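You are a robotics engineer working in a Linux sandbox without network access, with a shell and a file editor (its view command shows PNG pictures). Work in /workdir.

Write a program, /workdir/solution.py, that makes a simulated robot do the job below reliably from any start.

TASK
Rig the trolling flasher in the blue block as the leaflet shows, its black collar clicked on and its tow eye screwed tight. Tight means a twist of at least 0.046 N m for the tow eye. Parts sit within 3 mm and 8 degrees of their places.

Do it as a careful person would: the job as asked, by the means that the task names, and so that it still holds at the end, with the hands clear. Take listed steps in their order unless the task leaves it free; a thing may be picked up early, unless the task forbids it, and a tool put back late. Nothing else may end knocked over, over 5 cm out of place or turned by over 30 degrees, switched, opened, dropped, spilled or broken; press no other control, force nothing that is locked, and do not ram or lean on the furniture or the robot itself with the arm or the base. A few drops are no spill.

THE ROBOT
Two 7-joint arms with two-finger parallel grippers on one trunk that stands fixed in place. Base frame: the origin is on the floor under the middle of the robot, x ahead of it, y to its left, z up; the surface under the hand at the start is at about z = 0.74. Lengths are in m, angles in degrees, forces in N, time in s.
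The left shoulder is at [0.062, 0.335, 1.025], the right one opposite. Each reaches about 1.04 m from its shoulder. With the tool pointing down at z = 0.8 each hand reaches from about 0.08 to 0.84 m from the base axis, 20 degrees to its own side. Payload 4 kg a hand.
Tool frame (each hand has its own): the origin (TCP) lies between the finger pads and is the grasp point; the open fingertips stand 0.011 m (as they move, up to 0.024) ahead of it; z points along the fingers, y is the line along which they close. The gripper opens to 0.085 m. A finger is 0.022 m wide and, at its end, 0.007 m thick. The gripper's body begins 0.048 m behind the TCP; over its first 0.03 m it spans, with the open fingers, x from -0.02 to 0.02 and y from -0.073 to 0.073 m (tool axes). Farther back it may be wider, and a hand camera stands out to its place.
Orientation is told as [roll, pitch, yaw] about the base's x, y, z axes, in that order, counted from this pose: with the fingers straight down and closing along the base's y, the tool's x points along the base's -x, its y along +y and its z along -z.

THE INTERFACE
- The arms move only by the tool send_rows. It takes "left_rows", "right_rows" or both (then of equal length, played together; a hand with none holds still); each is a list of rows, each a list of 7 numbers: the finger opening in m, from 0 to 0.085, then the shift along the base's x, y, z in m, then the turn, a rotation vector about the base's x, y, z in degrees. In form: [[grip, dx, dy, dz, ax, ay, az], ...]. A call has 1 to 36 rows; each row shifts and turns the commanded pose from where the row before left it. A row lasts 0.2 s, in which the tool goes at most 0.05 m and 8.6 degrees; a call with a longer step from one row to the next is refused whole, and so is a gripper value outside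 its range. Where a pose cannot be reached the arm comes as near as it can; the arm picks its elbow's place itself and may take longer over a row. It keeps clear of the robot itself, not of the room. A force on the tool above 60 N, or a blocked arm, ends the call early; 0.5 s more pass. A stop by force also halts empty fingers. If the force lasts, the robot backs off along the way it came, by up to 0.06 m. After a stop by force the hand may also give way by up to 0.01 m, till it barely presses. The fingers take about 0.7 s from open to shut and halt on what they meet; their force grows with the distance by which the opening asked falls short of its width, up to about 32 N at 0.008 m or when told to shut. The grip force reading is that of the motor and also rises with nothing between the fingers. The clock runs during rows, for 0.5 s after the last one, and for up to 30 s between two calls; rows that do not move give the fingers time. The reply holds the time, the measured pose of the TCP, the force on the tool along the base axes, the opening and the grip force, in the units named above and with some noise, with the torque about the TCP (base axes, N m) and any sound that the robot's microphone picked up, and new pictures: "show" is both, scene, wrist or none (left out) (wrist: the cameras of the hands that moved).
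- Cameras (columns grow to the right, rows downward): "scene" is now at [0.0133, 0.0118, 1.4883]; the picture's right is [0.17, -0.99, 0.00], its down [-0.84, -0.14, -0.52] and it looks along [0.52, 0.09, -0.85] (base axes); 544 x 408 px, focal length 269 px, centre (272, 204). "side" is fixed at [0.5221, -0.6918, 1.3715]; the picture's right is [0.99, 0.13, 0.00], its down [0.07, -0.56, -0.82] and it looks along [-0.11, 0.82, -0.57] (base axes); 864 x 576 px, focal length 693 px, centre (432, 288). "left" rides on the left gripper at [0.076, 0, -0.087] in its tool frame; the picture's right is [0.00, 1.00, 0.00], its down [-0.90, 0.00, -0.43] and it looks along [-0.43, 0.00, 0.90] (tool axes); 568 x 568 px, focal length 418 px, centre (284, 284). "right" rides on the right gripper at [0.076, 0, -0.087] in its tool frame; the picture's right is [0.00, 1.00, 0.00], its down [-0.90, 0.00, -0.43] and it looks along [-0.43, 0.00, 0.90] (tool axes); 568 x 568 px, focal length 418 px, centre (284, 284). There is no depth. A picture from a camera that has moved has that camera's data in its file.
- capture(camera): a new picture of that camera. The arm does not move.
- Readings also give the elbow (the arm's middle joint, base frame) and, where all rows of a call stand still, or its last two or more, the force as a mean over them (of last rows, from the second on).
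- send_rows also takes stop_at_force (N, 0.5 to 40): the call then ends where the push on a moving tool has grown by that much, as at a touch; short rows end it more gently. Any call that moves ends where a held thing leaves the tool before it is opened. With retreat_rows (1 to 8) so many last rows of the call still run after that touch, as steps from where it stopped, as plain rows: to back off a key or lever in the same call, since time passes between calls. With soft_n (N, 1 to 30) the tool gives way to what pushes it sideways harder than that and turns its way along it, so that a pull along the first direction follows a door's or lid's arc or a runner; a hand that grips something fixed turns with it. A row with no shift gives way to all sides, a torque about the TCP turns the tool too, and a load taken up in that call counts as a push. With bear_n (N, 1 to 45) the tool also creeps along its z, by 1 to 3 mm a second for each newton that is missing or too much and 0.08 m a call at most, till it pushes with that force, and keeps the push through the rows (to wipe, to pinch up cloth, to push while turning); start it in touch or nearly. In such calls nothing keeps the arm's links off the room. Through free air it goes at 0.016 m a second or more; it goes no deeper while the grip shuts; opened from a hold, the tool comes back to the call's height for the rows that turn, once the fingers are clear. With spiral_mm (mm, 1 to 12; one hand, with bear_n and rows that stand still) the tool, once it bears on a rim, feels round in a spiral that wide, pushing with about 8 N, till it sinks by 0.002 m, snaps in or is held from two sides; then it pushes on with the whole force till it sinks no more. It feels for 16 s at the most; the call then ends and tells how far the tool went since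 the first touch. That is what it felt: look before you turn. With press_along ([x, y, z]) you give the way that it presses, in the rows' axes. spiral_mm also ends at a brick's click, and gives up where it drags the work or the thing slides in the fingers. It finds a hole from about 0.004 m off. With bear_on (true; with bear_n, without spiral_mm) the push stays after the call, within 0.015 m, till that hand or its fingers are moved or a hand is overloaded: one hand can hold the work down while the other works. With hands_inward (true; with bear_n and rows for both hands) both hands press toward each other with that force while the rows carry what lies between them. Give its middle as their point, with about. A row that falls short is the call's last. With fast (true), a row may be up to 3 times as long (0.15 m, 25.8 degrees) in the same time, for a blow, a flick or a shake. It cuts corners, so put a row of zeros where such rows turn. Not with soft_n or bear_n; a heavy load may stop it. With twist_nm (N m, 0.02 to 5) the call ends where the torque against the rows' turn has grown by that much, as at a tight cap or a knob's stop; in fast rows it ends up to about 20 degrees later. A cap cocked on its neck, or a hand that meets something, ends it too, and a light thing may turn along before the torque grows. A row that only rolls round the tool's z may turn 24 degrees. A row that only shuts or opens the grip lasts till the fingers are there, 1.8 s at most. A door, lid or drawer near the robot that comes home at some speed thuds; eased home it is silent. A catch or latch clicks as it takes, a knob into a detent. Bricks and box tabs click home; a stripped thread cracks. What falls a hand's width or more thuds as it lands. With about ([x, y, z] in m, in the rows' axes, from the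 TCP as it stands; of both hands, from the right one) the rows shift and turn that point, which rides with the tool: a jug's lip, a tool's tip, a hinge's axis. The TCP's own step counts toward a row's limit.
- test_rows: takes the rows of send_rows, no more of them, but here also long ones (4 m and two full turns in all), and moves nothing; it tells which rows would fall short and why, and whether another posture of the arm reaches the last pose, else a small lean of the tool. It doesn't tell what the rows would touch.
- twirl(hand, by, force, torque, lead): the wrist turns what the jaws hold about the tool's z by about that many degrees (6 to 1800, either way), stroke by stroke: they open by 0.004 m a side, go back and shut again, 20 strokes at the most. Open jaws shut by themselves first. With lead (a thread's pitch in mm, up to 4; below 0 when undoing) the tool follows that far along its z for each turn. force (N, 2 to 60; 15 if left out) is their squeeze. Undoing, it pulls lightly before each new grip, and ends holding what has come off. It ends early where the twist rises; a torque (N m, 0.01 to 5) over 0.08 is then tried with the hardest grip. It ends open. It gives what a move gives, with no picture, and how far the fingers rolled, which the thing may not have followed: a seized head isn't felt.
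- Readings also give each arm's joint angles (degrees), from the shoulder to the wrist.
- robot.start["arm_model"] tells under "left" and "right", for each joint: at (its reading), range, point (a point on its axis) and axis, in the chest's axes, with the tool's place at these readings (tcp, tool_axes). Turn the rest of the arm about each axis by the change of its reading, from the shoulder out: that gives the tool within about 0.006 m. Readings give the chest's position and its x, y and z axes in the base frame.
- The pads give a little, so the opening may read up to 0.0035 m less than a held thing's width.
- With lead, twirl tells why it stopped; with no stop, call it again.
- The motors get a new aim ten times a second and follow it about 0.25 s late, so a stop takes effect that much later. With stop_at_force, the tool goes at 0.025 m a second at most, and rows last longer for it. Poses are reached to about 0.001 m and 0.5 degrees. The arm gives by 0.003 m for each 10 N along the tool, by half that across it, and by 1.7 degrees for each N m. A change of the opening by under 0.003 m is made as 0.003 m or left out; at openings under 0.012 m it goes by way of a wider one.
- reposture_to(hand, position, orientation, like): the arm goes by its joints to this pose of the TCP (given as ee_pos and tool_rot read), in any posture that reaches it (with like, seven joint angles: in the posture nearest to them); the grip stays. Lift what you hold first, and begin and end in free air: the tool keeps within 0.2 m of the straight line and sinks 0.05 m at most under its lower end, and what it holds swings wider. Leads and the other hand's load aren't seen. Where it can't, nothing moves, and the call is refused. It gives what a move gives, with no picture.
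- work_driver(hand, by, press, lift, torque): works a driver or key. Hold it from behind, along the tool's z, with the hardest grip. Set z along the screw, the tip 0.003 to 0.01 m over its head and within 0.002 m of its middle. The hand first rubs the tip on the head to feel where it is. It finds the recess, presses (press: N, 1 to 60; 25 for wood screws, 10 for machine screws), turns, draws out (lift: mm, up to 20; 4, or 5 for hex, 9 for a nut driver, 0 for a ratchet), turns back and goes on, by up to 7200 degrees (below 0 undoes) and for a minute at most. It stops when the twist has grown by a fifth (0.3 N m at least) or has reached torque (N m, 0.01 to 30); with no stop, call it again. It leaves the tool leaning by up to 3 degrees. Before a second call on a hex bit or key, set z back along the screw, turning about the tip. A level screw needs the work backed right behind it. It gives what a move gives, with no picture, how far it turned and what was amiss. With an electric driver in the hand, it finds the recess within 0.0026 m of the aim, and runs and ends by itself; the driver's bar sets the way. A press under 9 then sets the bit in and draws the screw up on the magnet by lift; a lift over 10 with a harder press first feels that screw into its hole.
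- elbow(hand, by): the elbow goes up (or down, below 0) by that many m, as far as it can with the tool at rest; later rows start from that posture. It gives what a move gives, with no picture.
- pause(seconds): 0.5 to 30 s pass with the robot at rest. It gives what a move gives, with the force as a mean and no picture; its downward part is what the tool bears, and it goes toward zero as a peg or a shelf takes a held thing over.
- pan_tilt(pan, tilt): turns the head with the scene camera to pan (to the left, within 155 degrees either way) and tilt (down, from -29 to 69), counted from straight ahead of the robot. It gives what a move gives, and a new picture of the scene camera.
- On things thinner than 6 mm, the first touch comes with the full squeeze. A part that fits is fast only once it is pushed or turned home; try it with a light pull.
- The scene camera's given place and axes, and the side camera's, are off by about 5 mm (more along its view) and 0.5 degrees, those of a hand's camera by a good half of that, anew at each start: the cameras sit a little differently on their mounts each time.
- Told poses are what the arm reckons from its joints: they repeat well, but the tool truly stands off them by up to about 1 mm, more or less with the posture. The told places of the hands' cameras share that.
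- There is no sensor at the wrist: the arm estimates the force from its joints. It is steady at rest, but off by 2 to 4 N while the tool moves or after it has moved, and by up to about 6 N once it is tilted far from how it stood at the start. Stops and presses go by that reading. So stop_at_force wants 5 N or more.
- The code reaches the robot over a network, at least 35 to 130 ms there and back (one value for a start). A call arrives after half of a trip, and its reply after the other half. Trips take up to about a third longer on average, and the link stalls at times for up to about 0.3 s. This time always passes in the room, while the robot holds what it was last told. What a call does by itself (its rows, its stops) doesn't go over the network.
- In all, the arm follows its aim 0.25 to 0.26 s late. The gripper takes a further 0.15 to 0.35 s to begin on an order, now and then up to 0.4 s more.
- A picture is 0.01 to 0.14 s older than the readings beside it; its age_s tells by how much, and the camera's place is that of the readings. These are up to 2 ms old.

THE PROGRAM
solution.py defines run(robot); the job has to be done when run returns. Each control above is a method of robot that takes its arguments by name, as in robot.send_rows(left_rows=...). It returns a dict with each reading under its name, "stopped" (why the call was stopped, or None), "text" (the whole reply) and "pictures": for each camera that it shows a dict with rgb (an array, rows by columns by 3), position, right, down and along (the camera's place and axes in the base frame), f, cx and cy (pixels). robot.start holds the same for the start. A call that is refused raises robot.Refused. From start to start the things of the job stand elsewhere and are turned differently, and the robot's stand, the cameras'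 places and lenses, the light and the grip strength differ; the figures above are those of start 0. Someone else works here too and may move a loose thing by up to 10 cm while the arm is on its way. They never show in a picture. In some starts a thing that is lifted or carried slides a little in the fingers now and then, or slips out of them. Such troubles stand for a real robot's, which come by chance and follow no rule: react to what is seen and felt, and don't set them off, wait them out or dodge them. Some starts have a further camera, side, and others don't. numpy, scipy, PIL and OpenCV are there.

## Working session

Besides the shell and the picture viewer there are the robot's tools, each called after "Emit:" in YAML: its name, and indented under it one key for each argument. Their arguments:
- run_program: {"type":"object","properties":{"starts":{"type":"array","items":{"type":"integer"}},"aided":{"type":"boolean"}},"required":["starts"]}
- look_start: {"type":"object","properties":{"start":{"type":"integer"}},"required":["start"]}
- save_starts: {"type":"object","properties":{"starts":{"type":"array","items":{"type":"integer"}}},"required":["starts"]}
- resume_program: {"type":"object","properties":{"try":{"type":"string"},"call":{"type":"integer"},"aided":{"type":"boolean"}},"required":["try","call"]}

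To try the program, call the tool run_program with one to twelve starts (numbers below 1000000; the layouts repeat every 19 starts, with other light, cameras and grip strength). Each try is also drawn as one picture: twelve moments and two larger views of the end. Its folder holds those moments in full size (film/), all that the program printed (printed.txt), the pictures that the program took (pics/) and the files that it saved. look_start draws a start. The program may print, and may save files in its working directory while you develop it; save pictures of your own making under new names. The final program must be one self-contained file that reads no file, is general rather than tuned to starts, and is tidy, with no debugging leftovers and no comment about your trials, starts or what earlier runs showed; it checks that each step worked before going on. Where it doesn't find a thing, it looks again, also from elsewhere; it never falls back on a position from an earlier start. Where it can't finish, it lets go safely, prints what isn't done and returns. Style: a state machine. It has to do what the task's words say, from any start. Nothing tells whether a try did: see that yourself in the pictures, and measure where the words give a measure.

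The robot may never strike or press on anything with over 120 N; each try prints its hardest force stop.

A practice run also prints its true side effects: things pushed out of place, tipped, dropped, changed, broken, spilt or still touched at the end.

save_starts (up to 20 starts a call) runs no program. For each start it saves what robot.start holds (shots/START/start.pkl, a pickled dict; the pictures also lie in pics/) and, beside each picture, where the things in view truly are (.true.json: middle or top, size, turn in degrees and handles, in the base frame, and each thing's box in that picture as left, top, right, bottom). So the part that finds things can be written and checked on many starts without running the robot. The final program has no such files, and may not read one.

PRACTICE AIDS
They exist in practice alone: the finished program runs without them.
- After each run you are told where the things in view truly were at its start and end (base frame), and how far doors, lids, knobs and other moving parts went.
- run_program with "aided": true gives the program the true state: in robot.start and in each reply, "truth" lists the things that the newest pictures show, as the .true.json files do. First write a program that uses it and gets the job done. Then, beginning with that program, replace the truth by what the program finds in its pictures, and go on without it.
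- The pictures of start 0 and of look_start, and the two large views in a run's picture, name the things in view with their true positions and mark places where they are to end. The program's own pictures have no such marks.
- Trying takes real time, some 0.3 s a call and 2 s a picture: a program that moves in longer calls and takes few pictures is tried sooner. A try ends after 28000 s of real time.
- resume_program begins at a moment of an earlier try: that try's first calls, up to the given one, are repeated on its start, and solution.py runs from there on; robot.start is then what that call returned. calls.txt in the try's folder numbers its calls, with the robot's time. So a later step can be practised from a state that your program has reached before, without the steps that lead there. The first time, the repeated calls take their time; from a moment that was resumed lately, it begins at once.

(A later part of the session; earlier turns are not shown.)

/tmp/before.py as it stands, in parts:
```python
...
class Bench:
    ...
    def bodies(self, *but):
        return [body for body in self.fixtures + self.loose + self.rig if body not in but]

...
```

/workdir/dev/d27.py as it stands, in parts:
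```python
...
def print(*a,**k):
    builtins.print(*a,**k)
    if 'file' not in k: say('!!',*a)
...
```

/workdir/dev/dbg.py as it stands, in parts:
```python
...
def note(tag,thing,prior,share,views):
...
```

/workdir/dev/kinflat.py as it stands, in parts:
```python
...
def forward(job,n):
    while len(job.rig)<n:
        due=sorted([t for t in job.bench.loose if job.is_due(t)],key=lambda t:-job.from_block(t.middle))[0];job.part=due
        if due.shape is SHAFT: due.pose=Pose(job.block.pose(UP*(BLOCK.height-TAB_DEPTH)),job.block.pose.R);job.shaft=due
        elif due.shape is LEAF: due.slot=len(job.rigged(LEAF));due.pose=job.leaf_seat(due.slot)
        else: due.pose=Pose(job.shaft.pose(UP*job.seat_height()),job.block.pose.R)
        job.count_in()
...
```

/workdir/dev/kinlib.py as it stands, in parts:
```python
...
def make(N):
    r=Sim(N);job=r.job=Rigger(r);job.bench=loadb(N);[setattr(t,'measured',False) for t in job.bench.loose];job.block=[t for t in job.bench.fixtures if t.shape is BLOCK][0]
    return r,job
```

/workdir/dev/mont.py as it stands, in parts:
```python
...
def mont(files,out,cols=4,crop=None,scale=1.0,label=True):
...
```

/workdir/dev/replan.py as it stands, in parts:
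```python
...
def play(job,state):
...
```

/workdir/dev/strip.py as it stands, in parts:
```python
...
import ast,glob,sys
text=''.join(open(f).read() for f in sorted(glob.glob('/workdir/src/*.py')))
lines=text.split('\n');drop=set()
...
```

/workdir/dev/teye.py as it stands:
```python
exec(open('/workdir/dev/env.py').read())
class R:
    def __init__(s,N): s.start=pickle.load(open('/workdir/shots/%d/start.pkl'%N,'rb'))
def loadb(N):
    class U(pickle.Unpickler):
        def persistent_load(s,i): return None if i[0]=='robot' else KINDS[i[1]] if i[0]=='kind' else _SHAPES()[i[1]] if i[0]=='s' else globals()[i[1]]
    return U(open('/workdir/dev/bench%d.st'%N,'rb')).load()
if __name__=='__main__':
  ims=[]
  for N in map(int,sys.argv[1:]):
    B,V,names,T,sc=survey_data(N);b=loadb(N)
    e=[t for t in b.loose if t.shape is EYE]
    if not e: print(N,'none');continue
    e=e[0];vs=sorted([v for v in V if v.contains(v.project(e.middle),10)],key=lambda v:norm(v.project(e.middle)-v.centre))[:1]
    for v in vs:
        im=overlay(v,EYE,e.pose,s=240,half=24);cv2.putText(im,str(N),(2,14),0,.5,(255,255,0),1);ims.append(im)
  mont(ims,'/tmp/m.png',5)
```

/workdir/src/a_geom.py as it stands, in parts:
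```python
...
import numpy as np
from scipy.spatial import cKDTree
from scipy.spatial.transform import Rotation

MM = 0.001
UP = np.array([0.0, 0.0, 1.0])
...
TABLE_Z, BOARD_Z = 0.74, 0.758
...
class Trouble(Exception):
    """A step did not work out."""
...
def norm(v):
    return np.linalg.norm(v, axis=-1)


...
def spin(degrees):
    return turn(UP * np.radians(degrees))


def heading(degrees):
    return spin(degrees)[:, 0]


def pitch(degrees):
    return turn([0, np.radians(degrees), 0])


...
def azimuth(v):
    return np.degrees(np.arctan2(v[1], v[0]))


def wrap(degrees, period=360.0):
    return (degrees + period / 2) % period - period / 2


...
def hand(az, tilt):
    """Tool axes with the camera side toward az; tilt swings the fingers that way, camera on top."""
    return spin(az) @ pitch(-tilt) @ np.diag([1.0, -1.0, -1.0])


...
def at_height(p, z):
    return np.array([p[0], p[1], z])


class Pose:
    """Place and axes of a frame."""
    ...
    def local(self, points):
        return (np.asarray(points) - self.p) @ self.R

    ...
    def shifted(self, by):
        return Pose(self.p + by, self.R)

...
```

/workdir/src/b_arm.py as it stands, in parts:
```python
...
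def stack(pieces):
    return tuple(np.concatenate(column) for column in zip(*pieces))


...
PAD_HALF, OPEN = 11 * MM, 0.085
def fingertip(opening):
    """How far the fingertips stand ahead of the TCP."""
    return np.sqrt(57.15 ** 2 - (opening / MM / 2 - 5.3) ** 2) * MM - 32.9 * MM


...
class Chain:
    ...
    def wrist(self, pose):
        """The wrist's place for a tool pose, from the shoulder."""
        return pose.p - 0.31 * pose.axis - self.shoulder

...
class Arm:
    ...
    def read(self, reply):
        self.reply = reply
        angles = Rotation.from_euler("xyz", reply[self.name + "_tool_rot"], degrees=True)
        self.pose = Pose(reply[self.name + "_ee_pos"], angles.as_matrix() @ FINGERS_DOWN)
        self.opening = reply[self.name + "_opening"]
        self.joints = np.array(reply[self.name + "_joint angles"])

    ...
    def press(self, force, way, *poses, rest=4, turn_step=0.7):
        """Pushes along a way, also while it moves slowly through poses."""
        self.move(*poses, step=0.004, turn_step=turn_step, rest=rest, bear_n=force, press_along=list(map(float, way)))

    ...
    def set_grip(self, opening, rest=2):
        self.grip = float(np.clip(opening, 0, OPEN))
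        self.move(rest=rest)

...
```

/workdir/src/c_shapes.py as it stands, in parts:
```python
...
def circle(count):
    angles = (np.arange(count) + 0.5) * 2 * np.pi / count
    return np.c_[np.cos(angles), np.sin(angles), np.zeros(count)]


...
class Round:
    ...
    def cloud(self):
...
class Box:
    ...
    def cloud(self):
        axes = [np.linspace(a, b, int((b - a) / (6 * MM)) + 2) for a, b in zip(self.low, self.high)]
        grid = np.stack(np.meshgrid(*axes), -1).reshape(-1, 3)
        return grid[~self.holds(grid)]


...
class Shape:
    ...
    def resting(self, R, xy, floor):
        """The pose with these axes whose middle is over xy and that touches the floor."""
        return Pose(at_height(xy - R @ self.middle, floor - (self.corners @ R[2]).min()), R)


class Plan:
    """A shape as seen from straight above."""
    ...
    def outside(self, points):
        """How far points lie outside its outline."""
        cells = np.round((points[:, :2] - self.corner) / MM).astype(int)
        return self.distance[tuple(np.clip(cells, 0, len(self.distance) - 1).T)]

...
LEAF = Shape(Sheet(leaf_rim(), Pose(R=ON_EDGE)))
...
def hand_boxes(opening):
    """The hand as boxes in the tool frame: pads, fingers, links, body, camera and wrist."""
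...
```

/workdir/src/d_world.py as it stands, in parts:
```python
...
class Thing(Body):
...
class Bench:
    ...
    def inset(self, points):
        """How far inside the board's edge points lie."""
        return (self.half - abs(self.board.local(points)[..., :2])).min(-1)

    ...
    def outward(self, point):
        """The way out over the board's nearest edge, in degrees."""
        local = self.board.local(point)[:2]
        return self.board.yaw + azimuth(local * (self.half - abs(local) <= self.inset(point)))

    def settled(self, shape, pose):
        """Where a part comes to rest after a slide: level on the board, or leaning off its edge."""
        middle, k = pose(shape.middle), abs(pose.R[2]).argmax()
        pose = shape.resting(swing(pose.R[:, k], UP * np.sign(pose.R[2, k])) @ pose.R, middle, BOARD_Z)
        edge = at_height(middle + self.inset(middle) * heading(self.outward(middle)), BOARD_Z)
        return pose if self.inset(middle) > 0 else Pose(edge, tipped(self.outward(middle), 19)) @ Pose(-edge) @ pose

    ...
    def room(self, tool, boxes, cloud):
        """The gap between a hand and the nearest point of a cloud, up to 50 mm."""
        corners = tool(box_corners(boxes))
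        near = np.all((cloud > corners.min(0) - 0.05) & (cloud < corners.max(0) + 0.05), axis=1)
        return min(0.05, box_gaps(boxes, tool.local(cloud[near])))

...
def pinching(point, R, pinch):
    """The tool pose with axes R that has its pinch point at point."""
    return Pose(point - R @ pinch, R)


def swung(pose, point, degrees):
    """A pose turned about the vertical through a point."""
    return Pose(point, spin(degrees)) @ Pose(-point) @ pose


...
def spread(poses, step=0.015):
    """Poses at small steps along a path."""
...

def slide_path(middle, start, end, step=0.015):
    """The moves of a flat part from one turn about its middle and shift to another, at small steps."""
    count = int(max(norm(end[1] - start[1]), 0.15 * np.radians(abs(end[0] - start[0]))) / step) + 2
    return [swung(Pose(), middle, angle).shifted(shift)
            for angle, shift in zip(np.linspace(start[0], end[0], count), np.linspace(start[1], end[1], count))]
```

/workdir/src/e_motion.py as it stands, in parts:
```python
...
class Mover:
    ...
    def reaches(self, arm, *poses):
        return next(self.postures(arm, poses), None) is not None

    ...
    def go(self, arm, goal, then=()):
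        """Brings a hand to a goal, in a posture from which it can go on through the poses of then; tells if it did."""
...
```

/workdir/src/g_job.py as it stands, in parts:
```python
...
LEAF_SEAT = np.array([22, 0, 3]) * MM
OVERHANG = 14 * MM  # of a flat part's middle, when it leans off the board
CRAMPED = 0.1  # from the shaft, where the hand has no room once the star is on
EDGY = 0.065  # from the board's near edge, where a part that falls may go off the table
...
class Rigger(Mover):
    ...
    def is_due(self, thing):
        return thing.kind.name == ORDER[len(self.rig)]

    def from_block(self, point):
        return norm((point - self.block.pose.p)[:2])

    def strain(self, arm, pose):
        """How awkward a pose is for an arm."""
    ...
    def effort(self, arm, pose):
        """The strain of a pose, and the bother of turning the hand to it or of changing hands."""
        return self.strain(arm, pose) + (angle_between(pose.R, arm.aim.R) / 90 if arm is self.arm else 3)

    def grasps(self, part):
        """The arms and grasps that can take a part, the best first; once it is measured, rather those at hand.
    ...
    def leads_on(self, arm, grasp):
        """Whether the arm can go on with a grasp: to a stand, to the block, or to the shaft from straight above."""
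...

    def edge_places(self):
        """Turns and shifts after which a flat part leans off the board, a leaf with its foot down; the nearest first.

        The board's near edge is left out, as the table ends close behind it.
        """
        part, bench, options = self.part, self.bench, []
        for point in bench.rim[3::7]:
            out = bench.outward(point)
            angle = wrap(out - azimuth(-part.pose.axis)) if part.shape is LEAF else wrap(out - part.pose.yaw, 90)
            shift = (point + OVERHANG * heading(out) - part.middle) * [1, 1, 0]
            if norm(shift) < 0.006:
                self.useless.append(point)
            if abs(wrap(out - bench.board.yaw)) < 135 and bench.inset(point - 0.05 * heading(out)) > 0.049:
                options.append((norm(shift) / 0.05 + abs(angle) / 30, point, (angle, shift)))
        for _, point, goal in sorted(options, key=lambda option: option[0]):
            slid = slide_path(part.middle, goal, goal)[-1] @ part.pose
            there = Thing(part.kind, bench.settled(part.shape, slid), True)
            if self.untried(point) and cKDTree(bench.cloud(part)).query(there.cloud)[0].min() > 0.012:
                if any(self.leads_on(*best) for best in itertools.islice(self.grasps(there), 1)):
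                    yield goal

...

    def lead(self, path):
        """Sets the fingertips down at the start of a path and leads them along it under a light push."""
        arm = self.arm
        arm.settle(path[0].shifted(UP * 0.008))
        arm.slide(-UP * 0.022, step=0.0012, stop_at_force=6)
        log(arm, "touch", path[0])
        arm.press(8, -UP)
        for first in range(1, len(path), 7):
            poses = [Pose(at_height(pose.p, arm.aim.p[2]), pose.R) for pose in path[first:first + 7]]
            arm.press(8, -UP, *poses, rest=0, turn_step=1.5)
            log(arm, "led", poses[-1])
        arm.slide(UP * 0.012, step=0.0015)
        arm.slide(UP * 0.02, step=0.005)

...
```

```bash
cd /workdir && cat dev/d24.py dev/kinhem.py mk.sh; grep -n "def loadb" -B3 -A14 dev/teye.py; cat dev/dbg.py
```

```text
import builtins
def print(*a,**k):
    builtins.print(*a,**k)
    if 'file' not in k: say('!!',*a)
def run(robot):
    robot=Counted(robot)
    if RESUME:
        robot.n=int(RESUME[-7:-3]);job,state=load_state(RESUME,robot);job.get_bearings=state
    else: job=Rigger(robot)
    try: job.run()
    except SystemExit: pass
    except Exception:
        import traceback;print(traceback.format_exc()[-900:])

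LIMIT=1000
def now(self): return max(a.reply['t'] for a in self.arms)
def is_due(self,thing): return thing.kind.name==self.todo[0]
def advance(self,why):
    print('EXPERIMENT',self.todo[0],why,'t',now(self));self.todo=self.todo[1:];self.dropped=False
    self.troubles=self.handlings=0;self.misleading=[];self.useless=[];self.trails={}
def next_part(self):
    if not hasattr(self,'todo'):
        self.rng=np.random.default_rng(int(abs(self.bench.board.p[0])*1e6));self.dropped=False
        self.todo=['leaf','disc star','leaf','leaf','leaf'] if self.rng.random()<.6 else ['disc star','leaf','leaf','leaf','leaf']
        self.shaft=Thing(KINDS['shaft'],self.block.pose)
    if self.troubles>=4:
        k=self.todo[0];advance(self,'GIVEN UP');self.todo=[x for x in self.todo if x!=k]
    if not self.todo or now(self)>LIMIT and not self.dropped or now(self)>LIMIT+250: return self.finish
    due=sorted([t for t in self.bench.loose if self.is_due(t)],key=lambda t:(t.perched,-self.from_block(t.middle)))
    if not due or self.dropped and len(due)<ORDER.count(self.todo[0]): raise Trouble('not to be seen')
    if self.dropped and due[0].perched: advance(self,'fell back');return self.next_part
    self.part=due[0]
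    return self.approach
def place(self):
    if not (self.grasp.final and self.is_due(self.part)): return self.lay_aside()
    arm=self.arm
    note('held',Thing(self.part.kind,arm.held),None,0,[arm.look().in_hand()])
    if self.dropped:
        advance(self,'RECOVERED')
        if not self.todo or not self.is_due(self.part) or now(self)>LIMIT: return self.give_back
    r=self.rng.uniform
    off=[r(-.11,.035),r(-.04,.12),0] if self.part.shape is LEAF else [r(-.09,.02),r(-.1,.05),0]
    self.leave(arm);self.go(arm,arm.aim.shifted(off))
    self.dropped=True;print('DROP',self.part.kind.name,np.round(off,3),'t',now(self))
    arm.load=None
    arm.set_grip(arm.width+.008,rest=3);arm.slide(UP*.02,step=.01);arm.set_grip(0,rest=3)
    arm.lost=arm.pose@arm.held
    raise Trouble('dropped on purpose')
def give_back(self):
    st=self.put_back()
    if st==self.set_down: self.set_down()
    self.part.fallen=self.part.fallen and st==self.set_down
    return self.next_part
Rigger.place=place;Rigger.next_part=next_part;Rigger.is_due=is_due;Rigger.give_back=give_back
_ck=checkpoint
def checkpoint(job,state):
    _ck(job,state)
    if now(job)>LIMIT+400: raise SystemExit
"""kinhem.py seeds... : planner test for a part moved by someone to a tight place"""
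exec(open('/workdir/dev/kinflat.py').read().split("for seed in")[0].replace("what=sys.argv[1]",""))
for seed in eval(sys.argv[1]):
    rng=np.random.default_rng(seed);t0=time.time();r,job=make(seed%19);b=job.bench
    forward(job,int(rng.choice([1,2,3,5,6,7,13,14,15,16,17])));n0=len(job.rig)
    part=sorted([t for t in b.loose if job.is_due(t)],key=lambda t:job.from_block(t.middle))[0];src=part.middle
    c=b.cloud(part);c=c[c[:,2]<BOARD_Z+.04];tree=cKDTree(c[:,:2]);R=part.pose.R if abs(lean(part.pose.axis)-25)>20 else np.eye(3)
    for k in range(5000):
        xy=(src if k<300 else job.block.pose.p)+np.r_[rng.uniform(-.1,.1,2),0]
        part.pose=part.shape.resting(spin(rng.uniform(0,360))@R,xy,BOARD_Z)
        if b.inset(xy)>.012 and .004<tree.query(part.cloud[:,:2])[0].min()<.012 and job.from_block(xy)>.05: break
    LOG.clear();LOG.append('%s n=%d from block %s gap %.0f:'%(part.kind.name,n0,(xy-job.block.pose.p)[:2].round(3),tree.query(part.cloud[:,:2])[0].min()/MM))
    job.part=part;state=job.approach;n=0;job.arm=job.arms[0]
    while len(job.rig)==n0 and n<60:
        try:
            nm=state.__name__;t1=time.time();state=state();n+=1
            if nm=='slide_part': LOG.append('-> %s (%.0fs)'%((part.middle-job.block.pose.p)[:2].round(3),time.time()-t1))
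        except Trouble as e:
            LOG.append('\n   TROUBLE %s in %s'%(e,state.__name__));break
    print(seed,'%.0fs'%(time.time()-t0),' '.join(LOG).replace('settled ','>'),'' if len(job.rig)>n0 else 'FAIL',flush=True)
#!/bin/bash
# usage: mk.sh [UNTIL] [RESUME file]
cd /workdir
(cat src/*.py dev/dbg.py; echo "UNTIL=${1:-99};RESUME='${2:+/workdir/$2}'"; cat ${DRIVE:-dev/drive.py}) > solution.py
python3 -c "exec(open('/workdir/solution.py').read())"
1-exec(open('/workdir/dev/env.py').read())
2-class R:
3-    def __init__(s,N): s.start=pickle.load(open('/workdir/shots/%d/start.pkl'%N,'rb'))
4:def loadb(N):
5-    class U(pickle.Unpickler):
6-        def persistent_load(s,i): return None if i[0]=='robot' else KINDS[i[1]] if i[0]=='kind' else _SHAPES()[i[1]] if i[0]=='s' else globals()[i[1]]
7-    return U(open('/workdir/dev/bench%d.st'%N,'rb')).load()
8-if __name__=='__main__':
9-  ims=[]
10-  for N in map(int,sys.argv[1:]):
11-    B,V,names,T,sc=survey_data(N);b=loadb(N)
12-    e=[t for t in b.loose if t.shape is EYE]
13-    if not e: print(N,'none');continue
14-    e=e[0];vs=sorted([v for v in V if v.contains(v.project(e.middle),10)],key=lambda v:norm(v.project(e.middle)-v.centre))[:1]
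15-    for v in vs:
16-        im=overlay(v,EYE,e.pose,s=240,half=24);cv2.putText(im,str(N),(2,14),0,.5,(255,255,0),1);ims.append(im)
17-  mont(ims,'/tmp/m.png',5)


# ---- development helpers
import pickle, os, io
np.set_printoptions(precision=4,suppress=True,linewidth=160)
def say(*a):
    print(*a,file=open('log.txt','a'))
def keep(view,name):
    cv2.imwrite(name+'.png',view.rgb[...,::-1])
    pickle.dump(dict(f=view.f,cx=view.centre[0]+.5,cy=view.centre[1]+.5,cam=(view.camera.p,view.camera.R),tool=None if view.tool is None else (view.tool.p,view.tool.R),opening=view.opening),open(name+'.pkl','wb'))
def loadv(name):
    name=name[:-4] if name[-4:] in('.png','.pkl') else name
    d=pickle.load(open(name+'.pkl','rb'));d['rgb']=cv2.imread(name+'.png')[...,::-1].copy()
    return View(d,Pose(*d['cam']),d['tool'] and Pose(*d['tool']),d['opening'])
_n=[0]
def note(tag,thing,prior,share,views):
    _n[0]+=1
    if thing is None:
        say('#%03d'%_n[0],tag,'NOTHING')
        for i,v in enumerate(views): keep(v,'v%03d%s_%s_nothing'%(_n[0],'abcdefghijklmnopqrstuvwxyz'[i],tag))
        return
    k=thing.kind;h=UP*k.hold
    d='' if prior is None else 'd %s rot %s'%(np.round((thing.pose(h)-prior(h))/MM,1),np.round(np.degrees(rotvec(thing.pose.R@prior.R.T)),1))
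    say('#%03d'%_n[0],tag,k.name,np.round(thing.pose(h),4),'lean %.1f yaw %.1f'%(lean(thing.pose.axis),thing.pose.yaw),d,'share %.3f'%share,truth_of(tag,thing))
    for i,v in enumerate(views):
        name='v%03d%s_%s_%s'%(_n[0],'abcdefghijklmnopqrstuvwxyz'[i],tag.replace(' ',''),k.name.replace(' ',''))
        keep(v,name);pickle.dump((k.name,thing.pose.p,thing.pose.R,None if prior is None else (prior.p,prior.R)),open(name+'.fit','wb'))
_T={}
_NAMES={'green rig bead':'green bead','red rig bead':'red bead','rotor leaf':'leaf','flasher shaft':'shaft','star collar':'collar'}
def truth_of(tag,thing):
    try:
        pose=_T['arm'].pose@thing.pose if tag in('held','slid') else thing.pose
        name='shaft' if thing.kind.name=='rod' else thing.kind.name
        m=pose(KINDS[name].shape.middle)
        c=[t for t in _T.get('truth') or [] if _NAMES.get(t['name'],t['name'])==name and 'centre' in t]
        if not c or tag=='survey': return ''
        t=min(c,key=lambda t:norm(m-t['centre']))
        return 'TRUE err %s tilt %s yaw %s'%(np.round((m-t['centre'])/MM,1),t.get('tilt'),t.get('yaw'))
    except Exception as e: return repr(e)
def log(a,tag='',tgt=None):
    r=a.reply;n=a.name;_T['arm']=a
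    say('   ',tag,n[0],'t',r['t'],np.round(a.pose.p,4),np.round(hand_angles(a.pose.R)).astype(int),'F',r[n+'_force'],'o',r[n+'_opening'],'' if tgt is None else np.round((a.pose.p-tgt.p)*1000,1),(r.get('stopped') or '')[:40],extra(r))
def extra(r):
    return ' | '.join(l for l in r.get('text','').splitlines() if not l.startswith(('t:','left_','right_','chest','head pan','stopped','hardest')) and 'joints allow' not in l)[:200]
class Counted:
    def __init__(s,robot,n=0): s._r=robot;s.n=n;s.start=robot.start;s.Refused=robot.Refused
    def __getattr__(s,k):
        f=getattr(s._r,k)
        def g(**kw):
            try: r=f(**kw)
            except s.Refused as e:
                say('    [REFUSED %s]'%k,str(e)[:300],{a:np.round(b,2).tolist() if isinstance(b,list) else b for a,b in kw.items() if 'rows' not in a});raise
            s.n+=1
            if r.get('pictures') and r.get('truth'):
                _T['truth']=r['truth'];pickle.dump((s.n,r.get('t'),r['truth']),open('truth.log','ab'))
            if k in('send_rows','reposture_to','elbow','twirl'):
                pickle.dump((s.n,k,kw,{a:b for a,b in r.items() if a not in('pictures','truth')}),open('moves.log','ab'))
                if r['stopped'] and 'as much as was asked' not in r['stopped']: say('    [STOP %d]'%s.n,r['stopped'][:200],r['left_elbow'],r['right_elbow'])
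                if 'heard' in r['text']: say('    [%d t=%s]'%(s.n,r['t']),[l for l in r['text'].splitlines() if 'heard' in l])
            return r
        return g
_SHAPES=lambda:{**{k:v for k,v in globals().items() if isinstance(v,Shape)},**{'stand%d'%i:v for i,v in enumerate(STANDS.values())}}
class _P(pickle.Pickler):
    def persistent_id(s,o):
        if isinstance(o,Counted): return ('robot',)
        if isinstance(o,Kind) and o.name in KINDS: return ('kind',o.name)
        if isinstance(o,Shape):
            for k,v in _SHAPES().items():
                if v is o: return ('s',k)
        if isinstance(o,type) and globals().get(o.__name__) is o: return ('g',o.__name__)
def checkpoint(job,state):
    if state is None: return
    job._state=state.__name__;job._n=_n[0]
    for a in job.arms: a.reply={k:v for k,v in a.reply.items() if k not in('pictures','truth','arm_model')}
    _P(open('ck_%04d.st'%job.robot.n,'wb')).dump(job)
    say('== ck',job.robot.n,state.__name__,len(job.rig),job.part and job.part.kind.name,'t',max(a.reply['t'] for a in job.arms))
    if len(job.rig)>=UNTIL: raise SystemExit
def load_state(path,robot):
    class U(pickle.Unpickler):
        def persistent_load(s,i): return robot if i[0]=='robot' else KINDS[i[1]] if i[0]=='kind' else _SHAPES()[i[1]] if i[0]=='s' else globals().get(i[1],Rigger)
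    job=U(open(path,'rb')).load();_n[0]=job._n
    return job,getattr(job,job._state)
UNTIL=99
```

```bash
cd /workdir && sed -n '/^STANDS/,/^def hand_boxes/p' src/c_shapes.py; cat > dev/drawb.py <<'E'
def drawb(b,part=None,route=None,s=900,title='',extra=None):
    W,H=int(.9*s),int(.44*s);im=np.full((H,W,3),255,np.uint8)
    def px(p):
        l=b.board.local(np.atleast_2d(p));return np.c_[W/2-l[:,1]*s,H/2-l[:,0]*s].round().astype(int)
    if extra is not None:
        for p in px(extra): cv2.circle(im,tuple(map(int,p)),3,(215,215,255),-1)
    def dots(c,col):
        p=px(c);k=(p>=0).all(1)&(p[:,0]<W)&(p[:,1]<H);im[p[k,1],p[k,0]]=col;im[np.minimum(p[k,1]+1,H-1),p[k,0]]=col;im[p[k,1],np.minimum(p[k,0]+1,W-1)]=col
    dots(b.rim,(0,0,0))
    for body in b.bodies(part):
        c=body.cloud;dots(c,(200,120,0) if body in b.fixtures else (0,160,0) if body in b.loose else (160,0,160))
    for pose in route or []:
        cv2.circle(im,tuple(map(int,px(pose(part.shape.middle))[0])),2,(0,0,255),-1)
    for pose in (route or [])[::-4]: dots(pose(part.shape.corners),(0,160,255))
    if part: dots(part.cloud,(0,0,220))
    cv2.putText(im,title,(4,16),0,.5,(0,0,0),1);return im
E
cat > /tmp/t.py <<'E'
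import sys;sys.argv=['x','leaf']
exec(open('/workdir/dev/kinflat.py').read());exec(open('/workdir/dev/drawb.py').read())
ims=[]
for N,n in ((10,10),(15,10),(2,4),(7,4)):
    r,job=make(N);forward(job,n);ims.append(drawb(job.bench,title=str(N)));print(len(job.bench.cloud()),[(len(x.cloud)) for x in job.bench.bodies()],job.bench.board.p,job.bench.board.yaw)
cv2.imwrite('/tmp/m.png',np.vstack([np.hstack(ims[:2]),np.hstack(ims[2:])]))
E
python3 /tmp/t.py
```

```text
STANDS = {
    LEAFLET: Shape(*[Sheet([(-3, y), (305, y), (305, y + 115), (-3, y + 115)], EASEL) for y in range(-230, 230, 115)]),
    BLOCK: Shape(*[Box((near, -24, 0), (near + 12, 24, 8), Pose(R=spin(90 * k)))
                   for k, near in enumerate((50, 35, 50, 35))]),
    SHAFT: Shape(*[Box((top, -half, z - 6), (14, half, z + 6)) for top, half in ((2, 15), (-7, 5)) for z in (94, 164)]),
    STAR: Shape(Round([(14, -20), (14, 0)]), Round([(7, 0), (7, 8)])),
    LEAF: Shape(Box((-16, -22.5, -6), (16, 22.5, 0)), Box((-14, -4, 0), (14, 4, 16))),
    TUBE: Shape(Round([(2.2, 0), (2.2, 12)]))}


def hand_boxes(opening):
6650 [276, 1684, 642, 328, 222, 292, 20, 218, 218, 218, 218, 361, 38, 38, 91, 91, 91, 59, 84, 253, 78, 38, 128, 196, 82, 38, 439, 118, 91] [0.4845 0.0603 0.758 ] 0.06717365448421912
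6650 [276, 1684, 642, 328, 222, 292, 20, 218, 218, 218, 218, 361, 38, 38, 91, 91, 91, 59, 84, 253, 78, 38, 128, 196, 82, 38, 439, 118, 91] [ 0.5345 -0.0899  0.758 ] -0.04075174368860988
6650 [276, 1684, 642, 328, 222, 292, 20, 218, 218, 218, 218, 361, 439, 38, 38, 38, 196, 82, 118, 91, 91, 91, 91, 59, 84, 253, 78, 38, 128] [ 0.4839 -0.0406  0.758 ] -0.055077003732255866
6650 [276, 1684, 642, 328, 222, 292, 20, 218, 218, 218, 218, 361, 439, 38, 38, 38, 196, 82, 118, 91, 91, 91, 91, 59, 84, 253, 78, 38, 128] [0.3841 0.0106 0.7579] -0.052605402341596906
```

View /tmp/m.png

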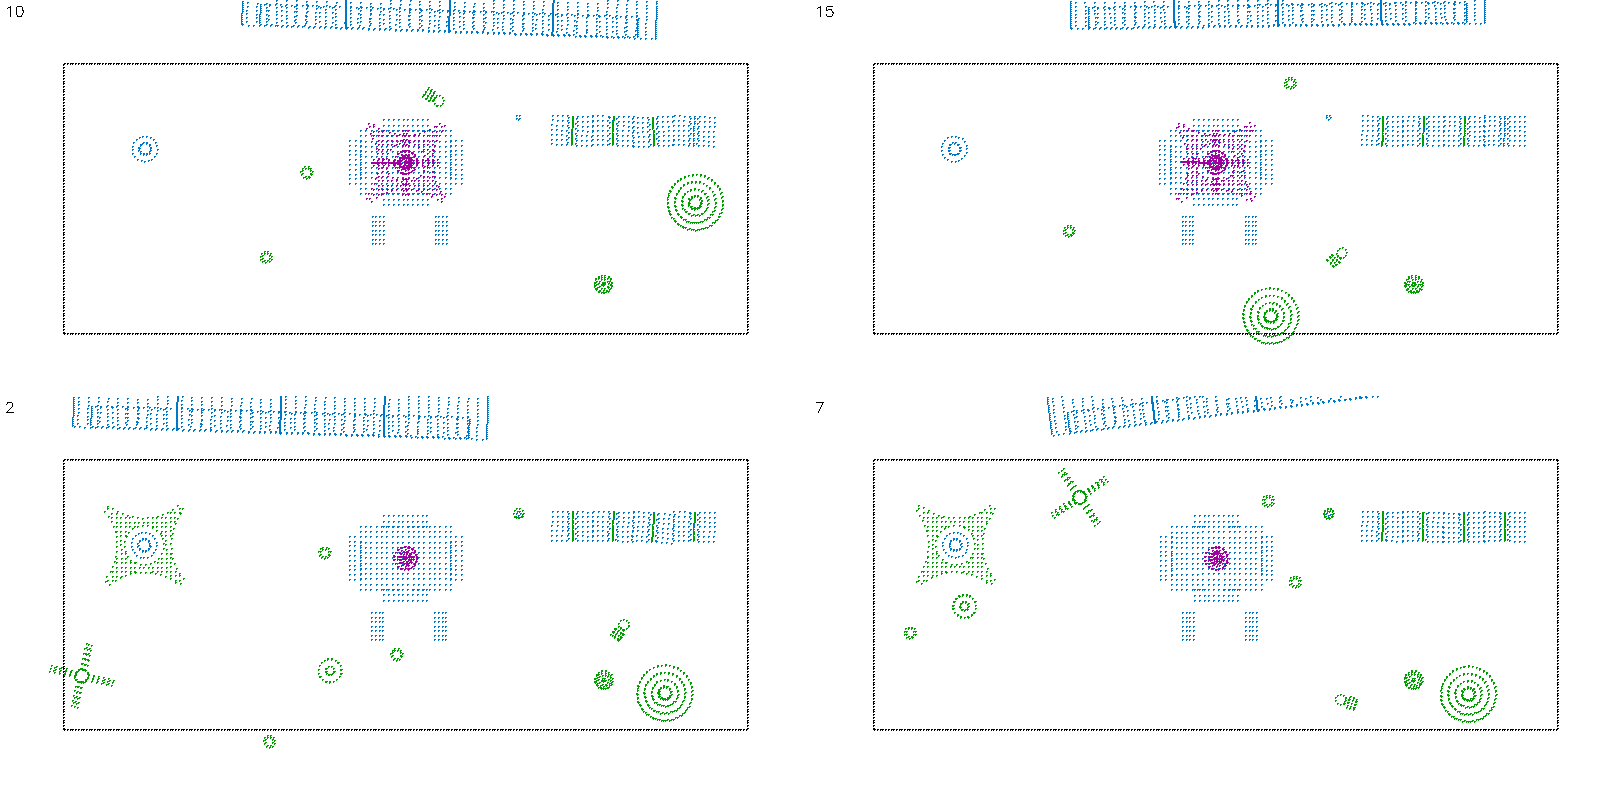

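```bash
cd /workdir && cp -r src dev/bak/src_031 && grep -n "glob\|sorted" dev/strip.py dev/env.py | head; cat > src/fs_slide.py <<'E'


# ---------------------------------------------------------------- ways to slide a part

OVERHANG = 14 * MM  # of a flat part's middle, when it leans off the board
STRIDE, TWIST = 10 * MM, 10  # a part follows a turn of the fingertips only while it travels: so far for so many degrees
APART, TOGETHER = 0.048, 0.004  # the openings with which the fingertips turn a part, or just drag it
SLIDING_TILTS = (0, 12, -12, 25, -25, 38, -38, 50, 62)
DRAGGING_SIDES = range(0, 360, 30)


def touching(point, az, tilt, opening):
    """The tool pose that has the lowest edge of the fingertips on a point."""
    return pinching(point, hand(az, tilt), np.array([-np.sign(tilt) * PAD_HALF, 0, fingertip(opening)]))


def collisions(tool, boxes, cloud, shifts, grain=2.5 * MM):
    """For each level shift of a tool whose y is level, whether one of its boxes then holds a point of the cloud."""
    ways = np.c_[np.cross(tool.R[:, 1], UP), tool.R[:, 1]]
    beyond = tool.local(cloud).T[:, None, None] - boxes.T[..., None]
    x, z = (np.sort(beyond[k] / (ways[:, 0] @ tool.R[:, k] + 1e-9), axis=0) for k in (0, 2))
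    spans = np.array([[np.maximum(x[0], z[0]), np.minimum(x[1], z[1])], beyond[1, ::-1]])
    cells = np.round(shifts @ ways / grain).astype(int)
    low, size = cells.min(0), np.ptp(cells, axis=0) + 2
    along, across = (np.clip(np.ceil(spans[k][:, spans[0, 0] < spans[0, 1]] / grain).astype(int) - low[k], 0, size[k] - 1)
                     for k in (0, 1))
    marks = np.zeros(size, int)
    for i, j in itertools.product((0, 1), repeat=2):
        np.add.at(marks, (along[i], across[j]), (-1) ** (i + j))
    return marks.cumsum(0).cumsum(1)[tuple((cells - low).T)] > 0


class Chart:
    """The turns and places of a part on the board, in steps, and how far it is to slide it to each of these states.

    Tight spots count as longer, and so do those at the board's edge and those where the hand has little choice.
    """

    def __init__(self, bench, part, cloud, arms):
        self.bench, self.part, self.arms = bench, part, arms
        lines = [np.clip(here + STRIDE * np.arange((-most - here) // STRIDE, (most - here) // STRIDE + 2), -most, most)
                 for here, most in zip(bench.board.local(part.middle), bench.half + OVERHANG)]
        self.shifts = (bench.board([[x, y, 0] for x in lines[0] for y in lines[1]]) - part.middle) * [1, 1, 0]
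        self.angles = np.arange(0, 360 if part.flat else 1, TWIST)
        self.states = np.arange(len(self.angles) * len(self.shifts)).reshape(-1, *map(len, lines))
        self.inset, self.gaps = bench.inset(part.middle + self.shifts), self.room_for_part(cloud)
        self.cloud = cloud[cloud[:, 2] > (part.middle[2] + 3 * MM if part.flat else part.cloud[:, 2].max())]
        self.spots = self.drag_spots()
        turning = self.ways_to_turn()
        with np.errstate(divide="ignore"):
            tolls = 1 + 3 * (self.inset < 0.015) + 8 * MM / np.clip(self.gaps + MM, 0, None)
            self.tolls = tolls + 4 / (turning + self.ways_to_drag() / 10), tolls + 0.2 + 4 / turning
        self.distances = self.previous = None

    def room_for_part(self, cloud):
        """In each state, the gap round the part. What it lies on or against just now does not count."""
        part, plan, heights = self.part, Plan(self.part.shape, self.part.pose), self.part.cloud[:, 2]
        low = BOARD_Z + 3 * MM if part.flat else heights.min() - 3 * MM
        beside = cloud[(cloud[:, 2] > low) & (cloud[:, 2] < heights.max() + 0.012) & (plan.outside(cloud) > 1.5 * MM)]
        place, point = np.nonzero(cdist(self.shifts[:, :2], (beside - part.middle)[:, :2]) < part.shape.radius + 0.025)
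        gaps, around = np.full((len(self.angles), len(self.shifts)), 0.025), beside[point] - self.shifts[place]
        for row, angle in zip(gaps, self.angles):
            np.minimum.at(row, place, plan.outside(swung(Pose(), part.middle, angle).local(around)))
        return gaps

    def drag_spots(self):
        """Where fingertips that are together may stand on the part, from its middle."""
        part, spots = self.part, [[0, 0, 0]]
        if part.flat:
            spots += [[0, 0, 0.025], [0, 0, -0.025]] if part.shape is LEAF else list(circle(4) @ spin(45) * 0.032)
        return spots @ part.pose.R.T * [1, 1, 0]

    def turning_sides(self):
        """Where the hand's camera may be when both fingertips stand apart on the part."""
        if self.part.shape is LEAF:
            return azimuth(self.part.pose.axis) + np.array([90, -90])
        return self.angles

    def hand_fits(self, az, opening, offsets=np.zeros((1, 3))):
        """With how many tilts the hand can touch the part at each place, at some offsets from its middle."""
        shifts, count = offsets[:, None] + self.shifts, 0
        boxes = hand_boxes(opening) + [[-3.5 * MM], [3.5 * MM]]
        for tilt in SLIDING_TILTS:
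            tool = touching(at_height(self.part.middle, self.part.cloud[:, 2].max()), az, tilt, opening)
            reached = np.any([abs(norm(arm.chain.wrist(tool) + self.shifts) - 0.51) < 0.19 for arm in self.arms], axis=0)
            count += reached & ~collisions(tool, boxes, self.cloud, shifts.reshape(-1, 3)).reshape(len(offsets), -1)
        tips = np.array([[1], [-1]]) * heading(az + 90) * opening / 2
        return count * (self.bench.inset(self.part.middle + shifts + tips[:, None, None]).max(0) > 4 * MM)

    def ways_to_turn(self):
        if not self.part.flat:
            return np.zeros_like(self.gaps)
        sides = self.turning_sides()
        fits = np.concatenate([self.hand_fits(sides[0] + angle, APART) for angle in self.angles])
        return sum(np.roll(fits, round((sides[0] - side) / TWIST), 0) for side in sides) * 2 / len(sides)

    def ways_to_drag(self):
        offsets = np.concatenate([self.spots @ spin(angle).T for angle in self.angles])
        fits = sum(self.hand_fits(az, TOGETHER, offsets) for az in DRAGGING_SIDES)
        return fits.reshape(len(self.angles), len(self.spots), -1).max(1)

    def survey(self, barred=()):
        """Works out the distances, on ways that avoid some states."""
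        start, edges = self.states.ravel(), []
        for step in itertools.product((-1, 0, 1), repeat=3):
            end = np.roll(self.states, step, (0, 1, 2)).ravel()
            lengths = norm(self.shifts[end % len(self.shifts)] - self.shifts[start % len(self.shifts)]) / STRIDE
            tolls = self.tolls[abs(step[0])].ravel()[end]
            open_way = np.isfinite(tolls) & (0.9 * abs(step[0]) < lengths) & (lengths < 1.5) & ~np.isin(end, barred)
            edges.append((lengths[open_way] * tolls[open_way], start[open_way], end[open_way]))
        costs, *ends = stack(edges)
        self.distances, self.previous = dijkstra(csr_matrix((costs, ends), (len(start),) * 2),
                                                 indices=norm(self.shifts).argmin(), return_predecessors=True)

    def nearest(self, wanted):
        """The wanted states that can be got to, the nearest first."""
        states = np.flatnonzero(wanted.ravel() & np.isfinite(self.distances) & (self.distances > 0))
        return states[np.argsort(self.distances[states])]

    def route(self, state):
        """The states on the way to one, without the present."""
        states = []
        while self.previous[state] >= 0:
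            states, state = [state] + states, self.previous[state]
        return states

    def move(self, state):
        angle, place = divmod(state, len(self.shifts))
        return swung(Pose(), self.part.middle, self.angles[angle]).shifted(self.shifts[place])
E
python3 - <<'E'
import sys,re
sys.path.insert(0,'/workdir/dev'); from sub import sub
sub('a_geom.py','from scipy.spatial import cKDTree\n','from scipy.sparse import csr_matrix\nfrom scipy.sparse.csgraph import dijkstra\nfrom scipy.spatial import cKDTree\nfrom scipy.spatial.distance import cdist\n')
sub('g_job.py',"OVERHANG = 14 * MM  # of a flat part's middle, when it leans off the board\n",'')
s=open('/workdir/src/f_grasp.py').read()
a=s.index('def slide_path')if 'def slide_path' in s else None
for f in ('d_world.py','f_grasp.py'):
    s=open('/workdir/src/'+f).read()
    if 'def slide_path' in s:
        a=s.index('\n\ndef slide_path');b=s.index('start[1], end[1], count))]\n')+len('start[1], end[1], count))]\n')
        open('/workdir/src/'+f,'w').write(s[:a]+s[b:])
s=open('/workdir/src/g_job.py').read()
a=s.index('    def edge_places');b=s.index('    def lead(self')
new='''    def lies_square(self, pose):
        """Whether a flat part lies square to an edge of the board, a leaf with its foot out.

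        The corners are left out, and so is the near edge, as the table ends close behind it.
        """
        bench, middle = self.bench, pose(self.part.shape.middle)
        out = bench.outward(middle)
        askew = wrap(out - azimuth(-pose.axis)) if self.part.shape is LEAF else wrap(out - pose.yaw, 90)
        return (abs(askew) < 0.8 * TWIST and abs(wrap(out - bench.board.yaw)) < 135
                and bench.inset(middle - 0.065 * heading(out)) > 0.05)

    def destination(self, chart, barred):
        """The nearest state in which the part can be taken: a flat one leans off the board then. None if there is none."""
        part, tried = self.part, list(self.useless)
        chart.survey(barred)
        for state in chart.nearest((chart.gaps > 0.012) & (chart.inset < MM - OVERHANG if part.flat else chart.inset > 0.035)):
            pose = chart.move(state) @ part.pose
            if self.lies_square(pose) if part.flat else True:
                there = Thing(part.kind, self.bench.settled(part.shape, pose), part.fallen)
                if all(norm(there.middle - place) > 0.03 for place in tried):
                    if any(self.leads_on(*best) for best in itertools.islice(self.grasps(there), 1)):
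                        return state
                    tried.append(there.middle)
        return None

    def stretches(self, moves):
        """The first moves of a route, as many as can be made without a look at the part, then ever fewer."""
        count = len(moves) if len(moves) < 10 else min(len(moves) - 5, 22)
        if self.part.flat and self.part.cloud[:, 2].max() > BOARD_Z + 5 * MM:
            count = min(count, 6)
        while count:
            yield [Pose(), *moves[:count]]
            count = int(0.7 * count)

    def fingertips_on(self, chart, moves):
        """Arms, openings and paths of the hand with which the fingertips can lead the part through moves, the best first.

        One fingertip at least stays over the board.
        """
        part, options = self.part, []
        holds = [(APART, part.middle, az, 0) for az in chart.turning_sides() if part.flat]
        if all(abs(move.yaw) < 1 for move in moves):
            holds += [(TOGETHER, part.middle + spot, az, 2 + norm(spot) / 0.01)
                      for spot in chart.spots for az in DRAGGING_SIDES]
        for opening, spot, az, bother in holds:
            top = at_height(spot, part.cloud[norm((part.cloud - spot)[:, :2]) < opening / 2 + 0.008, 2].max())
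            tips = top + np.outer([1, -1], heading(az + 90) * opening / 2)
            for tilt in SLIDING_TILTS if min(self.bench.inset(move(tips)).max() for move in moves[1:]) > 3 * MM else ():
                start = touching(top, az, tilt, opening)
                options += [(bother + self.effort(arm, start) + self.strain(arm, moves[-1] @ start) + abs(tilt) / 10,
                             arm, opening, start) for arm in self.arms]
        for _, arm, opening, start in sorted(options, key=lambda option: option[0]):
            path, boxes = [move @ start for move in moves], hand_boxes(opening)
            if all(self.bench.room(pose, boxes, chart.cloud) > 2 * MM
                   for pose in itertools.chain(path[::-1], spread([start.shifted(UP * 0.03), *path], 0.009))):
                if self.reaches(arm, start.shifted(UP * 0.06), *path):
                    yield arm, opening, path

    def slide_part(self):
        """Slides a part toward a place where it can be taken; if there is no way, takes its neighbour away."""
        part, barred = self.part, []
        if not part.flat or self.bench.inset(part.middle) < 3 * MM - OVERHANG:
            self.useless.append(part.middle)
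        chart = Chart(self.bench, part, self.bench.cloud(part), self.arms)
        while len(barred) < 8 and (state := self.destination(chart, barred)) is not None:
            route = chart.route(state)
            note("route", part, None, len(route), [], [chart.move(each) for each in route])
            for moves in self.stretches([chart.move(each) for each in route]):
                for arm, opening, path in itertools.islice(self.fingertips_on(chart, moves), 8):
                    arm.set_grip(opening, rest=3)
                    if self.go(arm, path[0].shifted(UP * 0.03), path):
                        self.arm = arm
                        self.lead(path)
                        part.pose, part.measured = self.bench.settled(part.shape, moves[-1] @ part.pose), False
                        return self.approach
            barred.append(route[0])
        near = [thing for thing in self.bench.loose
                if thing is not part and not thing.kind.perch and norm(thing.middle - part.middle) < 0.17]
        if not near:
            raise Trouble("there is no way to slide the %s" % part.kind.name)
        self.part, self.useless = min(near, key=lambda thing: norm(thing.middle - part.middle)), []
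        return self.approach

'''
open('/workdir/src/g_job.py','w').write(s[:a]+new+s[b:])
sub('g_job.py','''        for first in range(1, len(path), 7):
            poses = [Pose(at_height(pose.p, arm.aim.p[2]), pose.R) for pose in path[first:first + 7]]
            arm.press(8, -UP, *poses, rest=0, turn_step=1.5)''','''        for first in range(1, len(path), 5):
            poses = [Pose(at_height(pose.p, arm.aim.p[2]), pose.R) for pose in path[first:first + 5]]
            arm.press(8, -UP, *poses, rest=0, turn_step=1.7)''')
sub('d_world.py','''        middle, k = pose(shape.middle), abs(pose.R[2]).argmax()
''','''        middle, k = pose(shape.middle), (abs(pose.R[2]) + (np.ptp(shape.corners, axis=0) < 2 * MM)).argmax()
''')
E
grep -n "def circle" -A4 src/*.py; grep -n "^STAR" src/c_shapes.py; grep -n "slide_path" src/*.py; cat dev/env.py | head -20
```

```text
dev/strip.py:2:import ast,glob,sys
dev/strip.py:3:text=''.join(open(f).read() for f in sorted(glob.glob('/workdir/src/*.py')))
dev/strip.py:11:# unused locals, globals and methods
dev/strip.py:25:            if isinstance(t,ast.Name) and isinstance(t.ctx,ast.Store) and t.id not in loads: print('unused global',t.id)
dev/env.py:1:import sys,glob
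dev/env.py:3:for _f in sorted(glob.glob('/workdir/src/*.py')): exec(compile(open(_f).read(),_f,'exec'))
dev/env.py:30:    d=glob.glob('/workdir/runs/01[78]_start%d'%N)[0];p,R,T,names=pickle.load(open(d+'/survey.pkl','rb'))
src/c_shapes.py:5:def circle(count):
src/c_shapes.py-6-    angles = (np.arange(count) + 0.5) * 2 * np.pi / count
src/c_shapes.py-7-    return np.c_[np.cos(angles), np.sin(angles), np.zeros(count)]
src/c_shapes.py-8-
src/c_shapes.py-9-
234:STAR = Shape(Sheet(star_rim(), Pose(UP * 0.8 * MM), bore=22))
235:STAR_ROUND = Shape(Round([(60, 0), (60, 1.2)]))
import sys,glob
sys.path.insert(0,'/workdir/dev')
for _f in sorted(glob.glob('/workdir/src/*.py')): exec(compile(open(_f).read(),_f,'exec'))
exec(open('/workdir/dev/dbg.py').read())
from mont import mont
def section(v,c,half=22,z0=-3,z1=25,s=14,normal=None):
    """picture on the upright plane through c that faces the camera; c=(x,y,zbase)"""
    c=np.array(c,float);d=unit((c-v.camera.p)*[1,1,0]) if normal is None else normal;e=np.cross(d,UP)
    X,Z=np.meshgrid(np.arange(-half*s,half*s+1)/s,np.arange(z1*s,z0*s-1,-1)/s)
    im=cv2.remap(v.rgb,*v.project(c+X[...,None]*MM*e+Z[...,None]*MM*UP).astype(np.float32).transpose(2,0,1),cv2.INTER_CUBIC)
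    im=(255*(im/255.)**0.75).astype(np.uint8).copy()
    for x in range(-half//5*5+5,half+1,5):
        for z in range(0,z1+1,5): cv2.circle(im,(int((x+half)*s),int((z1-z)*s)),1,(0,255,255) if x and z else (255,0,255),-1)
    return im
def plan_view(v,c,half=22,s=10):
    c=np.array(c,float);X,Y=np.meshgrid(np.arange(-half*s,half*s+1)/s,np.arange(half*s,-half*s-1,-1)/s)
    im=cv2.remap(v.rgb,*v.project(c+np.dstack([X,Y,0*X])*MM).astype(np.float32).transpose(2,0,1),cv2.INTER_CUBIC)
    im=(255*(im/255.)**0.75).astype(np.uint8).copy()
    for x in range(-half//5*5+5,half+1,5):
        for z in range(-half//5*5+5,half+1,5): cv2.circle(im,(int((x+half)*s),int((half-z)*s)),1,(0,255,255) if x and z else (255,0,255),-1)
```

```bash
cd /workdir && python3 - <<'E'
import sys
sys.path.insert(0,'/workdir/dev'); from sub import sub
sub('fs_slide.py','list(circle(4) @ spin(45) * 0.032)','list(circle(4) * 0.032)')
sub('g_job.py','len(route), [], [chart.move(each) for each in route])','len(route), [])')
sub('g_job.py','''            top = at_height(spot, part.cloud[norm((part.cloud - spot)[:, :2]) < opening / 2 + 0.008, 2].max())
''','''            aside = norm((part.cloud - spot)[:, :2])
            top = at_height(spot, part.cloud[aside < max(aside.min(), opening / 2) + 0.008, 2].max())
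''')
E
cat > dev/kinchart.py <<'E'
"""kinchart.py: named failing cases for the slide planner"""
import sys;ARGS=sys.argv[1:];sys.argv=['x','leaf']
exec(open('/workdir/dev/kinflat.py').read());exec(open('/workdir/dev/drawb.py').read())
ims=[];_route=Chart.route
def route(self,state):
    r=_route(self,state)
    if not getattr(self.part,'drawn',0):
        self.part.drawn=1;ims.append(drawb(self.bench,self.part,[self.move(s)@self.part.pose for s in r],title=TITLE,s=800))
    return r
Chart.route=route
def case(N,n,xy,az,title=''):
    global TITLE
    TITLE=title;r,job=make(N);b=job.bench;forward(job,n)
    part=sorted([t for t in b.loose if job.is_due(t)],key=lambda t:-job.from_block(t.middle))[0];part.fallen=True
    part.pose=part.shape.resting(spin(az)@pitch(90)@spin(90) if part.shape is LEAF else spin(az),np.r_[xy,0],BOARD_Z)
    job.part=part;job.arm=job.arms[0];print(title,end=' ');play(job,job.approach)
if __name__=='__main__':
    for c in eval(ARGS[0]): case(*c)
    mont(ims,'/tmp/m.png',2)
E
time python3 dev/kinchart.py "[(10,11,(.601,.003),90,'124b'),(10,11,(.457,-.012),30,'124a'),(15,11,(.617,-.172),20,'129'),(2,4,(.578,.12),20,'135')]"
```

```text
124b 49s leaf at [ 0.116 -0.057  0.   ] az 89 lean 89: touch r(-29,0) -> [ 0.13 -0.1 ] az 89 (14s) touch r(0,12) -> [ 0.13 -0.29] az 129 (14s) touch r(39,0) -> [ 0.16 -0.31] az 179 (14s) shut r(0,11) in 1.0 r(-91,-59) shut r(178,-7) in 1.0 r(-89,-8) turned -45 r(-134,-7) 
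124a 43s leaf at [-0.028 -0.072  0.   ] az 29 lean 89: touch r(120,37) -> [-0.08 -0.29] az 59 (13s) touch r(-30,0) -> [-0.08 -0.35] az 79 (12s) touch r(-10,0) -> [-0.08 -0.39] az 89 (13s) shut r(90,-3) in 1.0 r(89,67) shut r(179,-7) in 1.0 r(-89,-8) turned -45 r(-134,-7) 
129 40s leaf at [ 0.083 -0.082  0.   ] az 19 lean 89: touch r(-69,-11) -> [ 0.01 -0.3 ] az 69 (13s) touch r(-20,0) -> [ 0.01 -0.35] az 69 (12s) touch r(-20,0) -> [ 0.01 -0.39] az 90 (10s) shut r(-90,11) in 1.0 r(-91,-59) shut r(178,-7) in 1.0 r(-90,-7) turned -30 r(-120,-7) 
135 29s disc star at [ 0.094  0.161 -0.   ] az 0 lean 0: touch l(0,0) -> [0.1  0.36] az 53 (15s) touch l(-29,0) -> [0.09 0.39] az 89 (13s) shut l(89,33) >l(0,51) 
real	2m42.074s
user	3m39.462s
sys	0m1.314s
```

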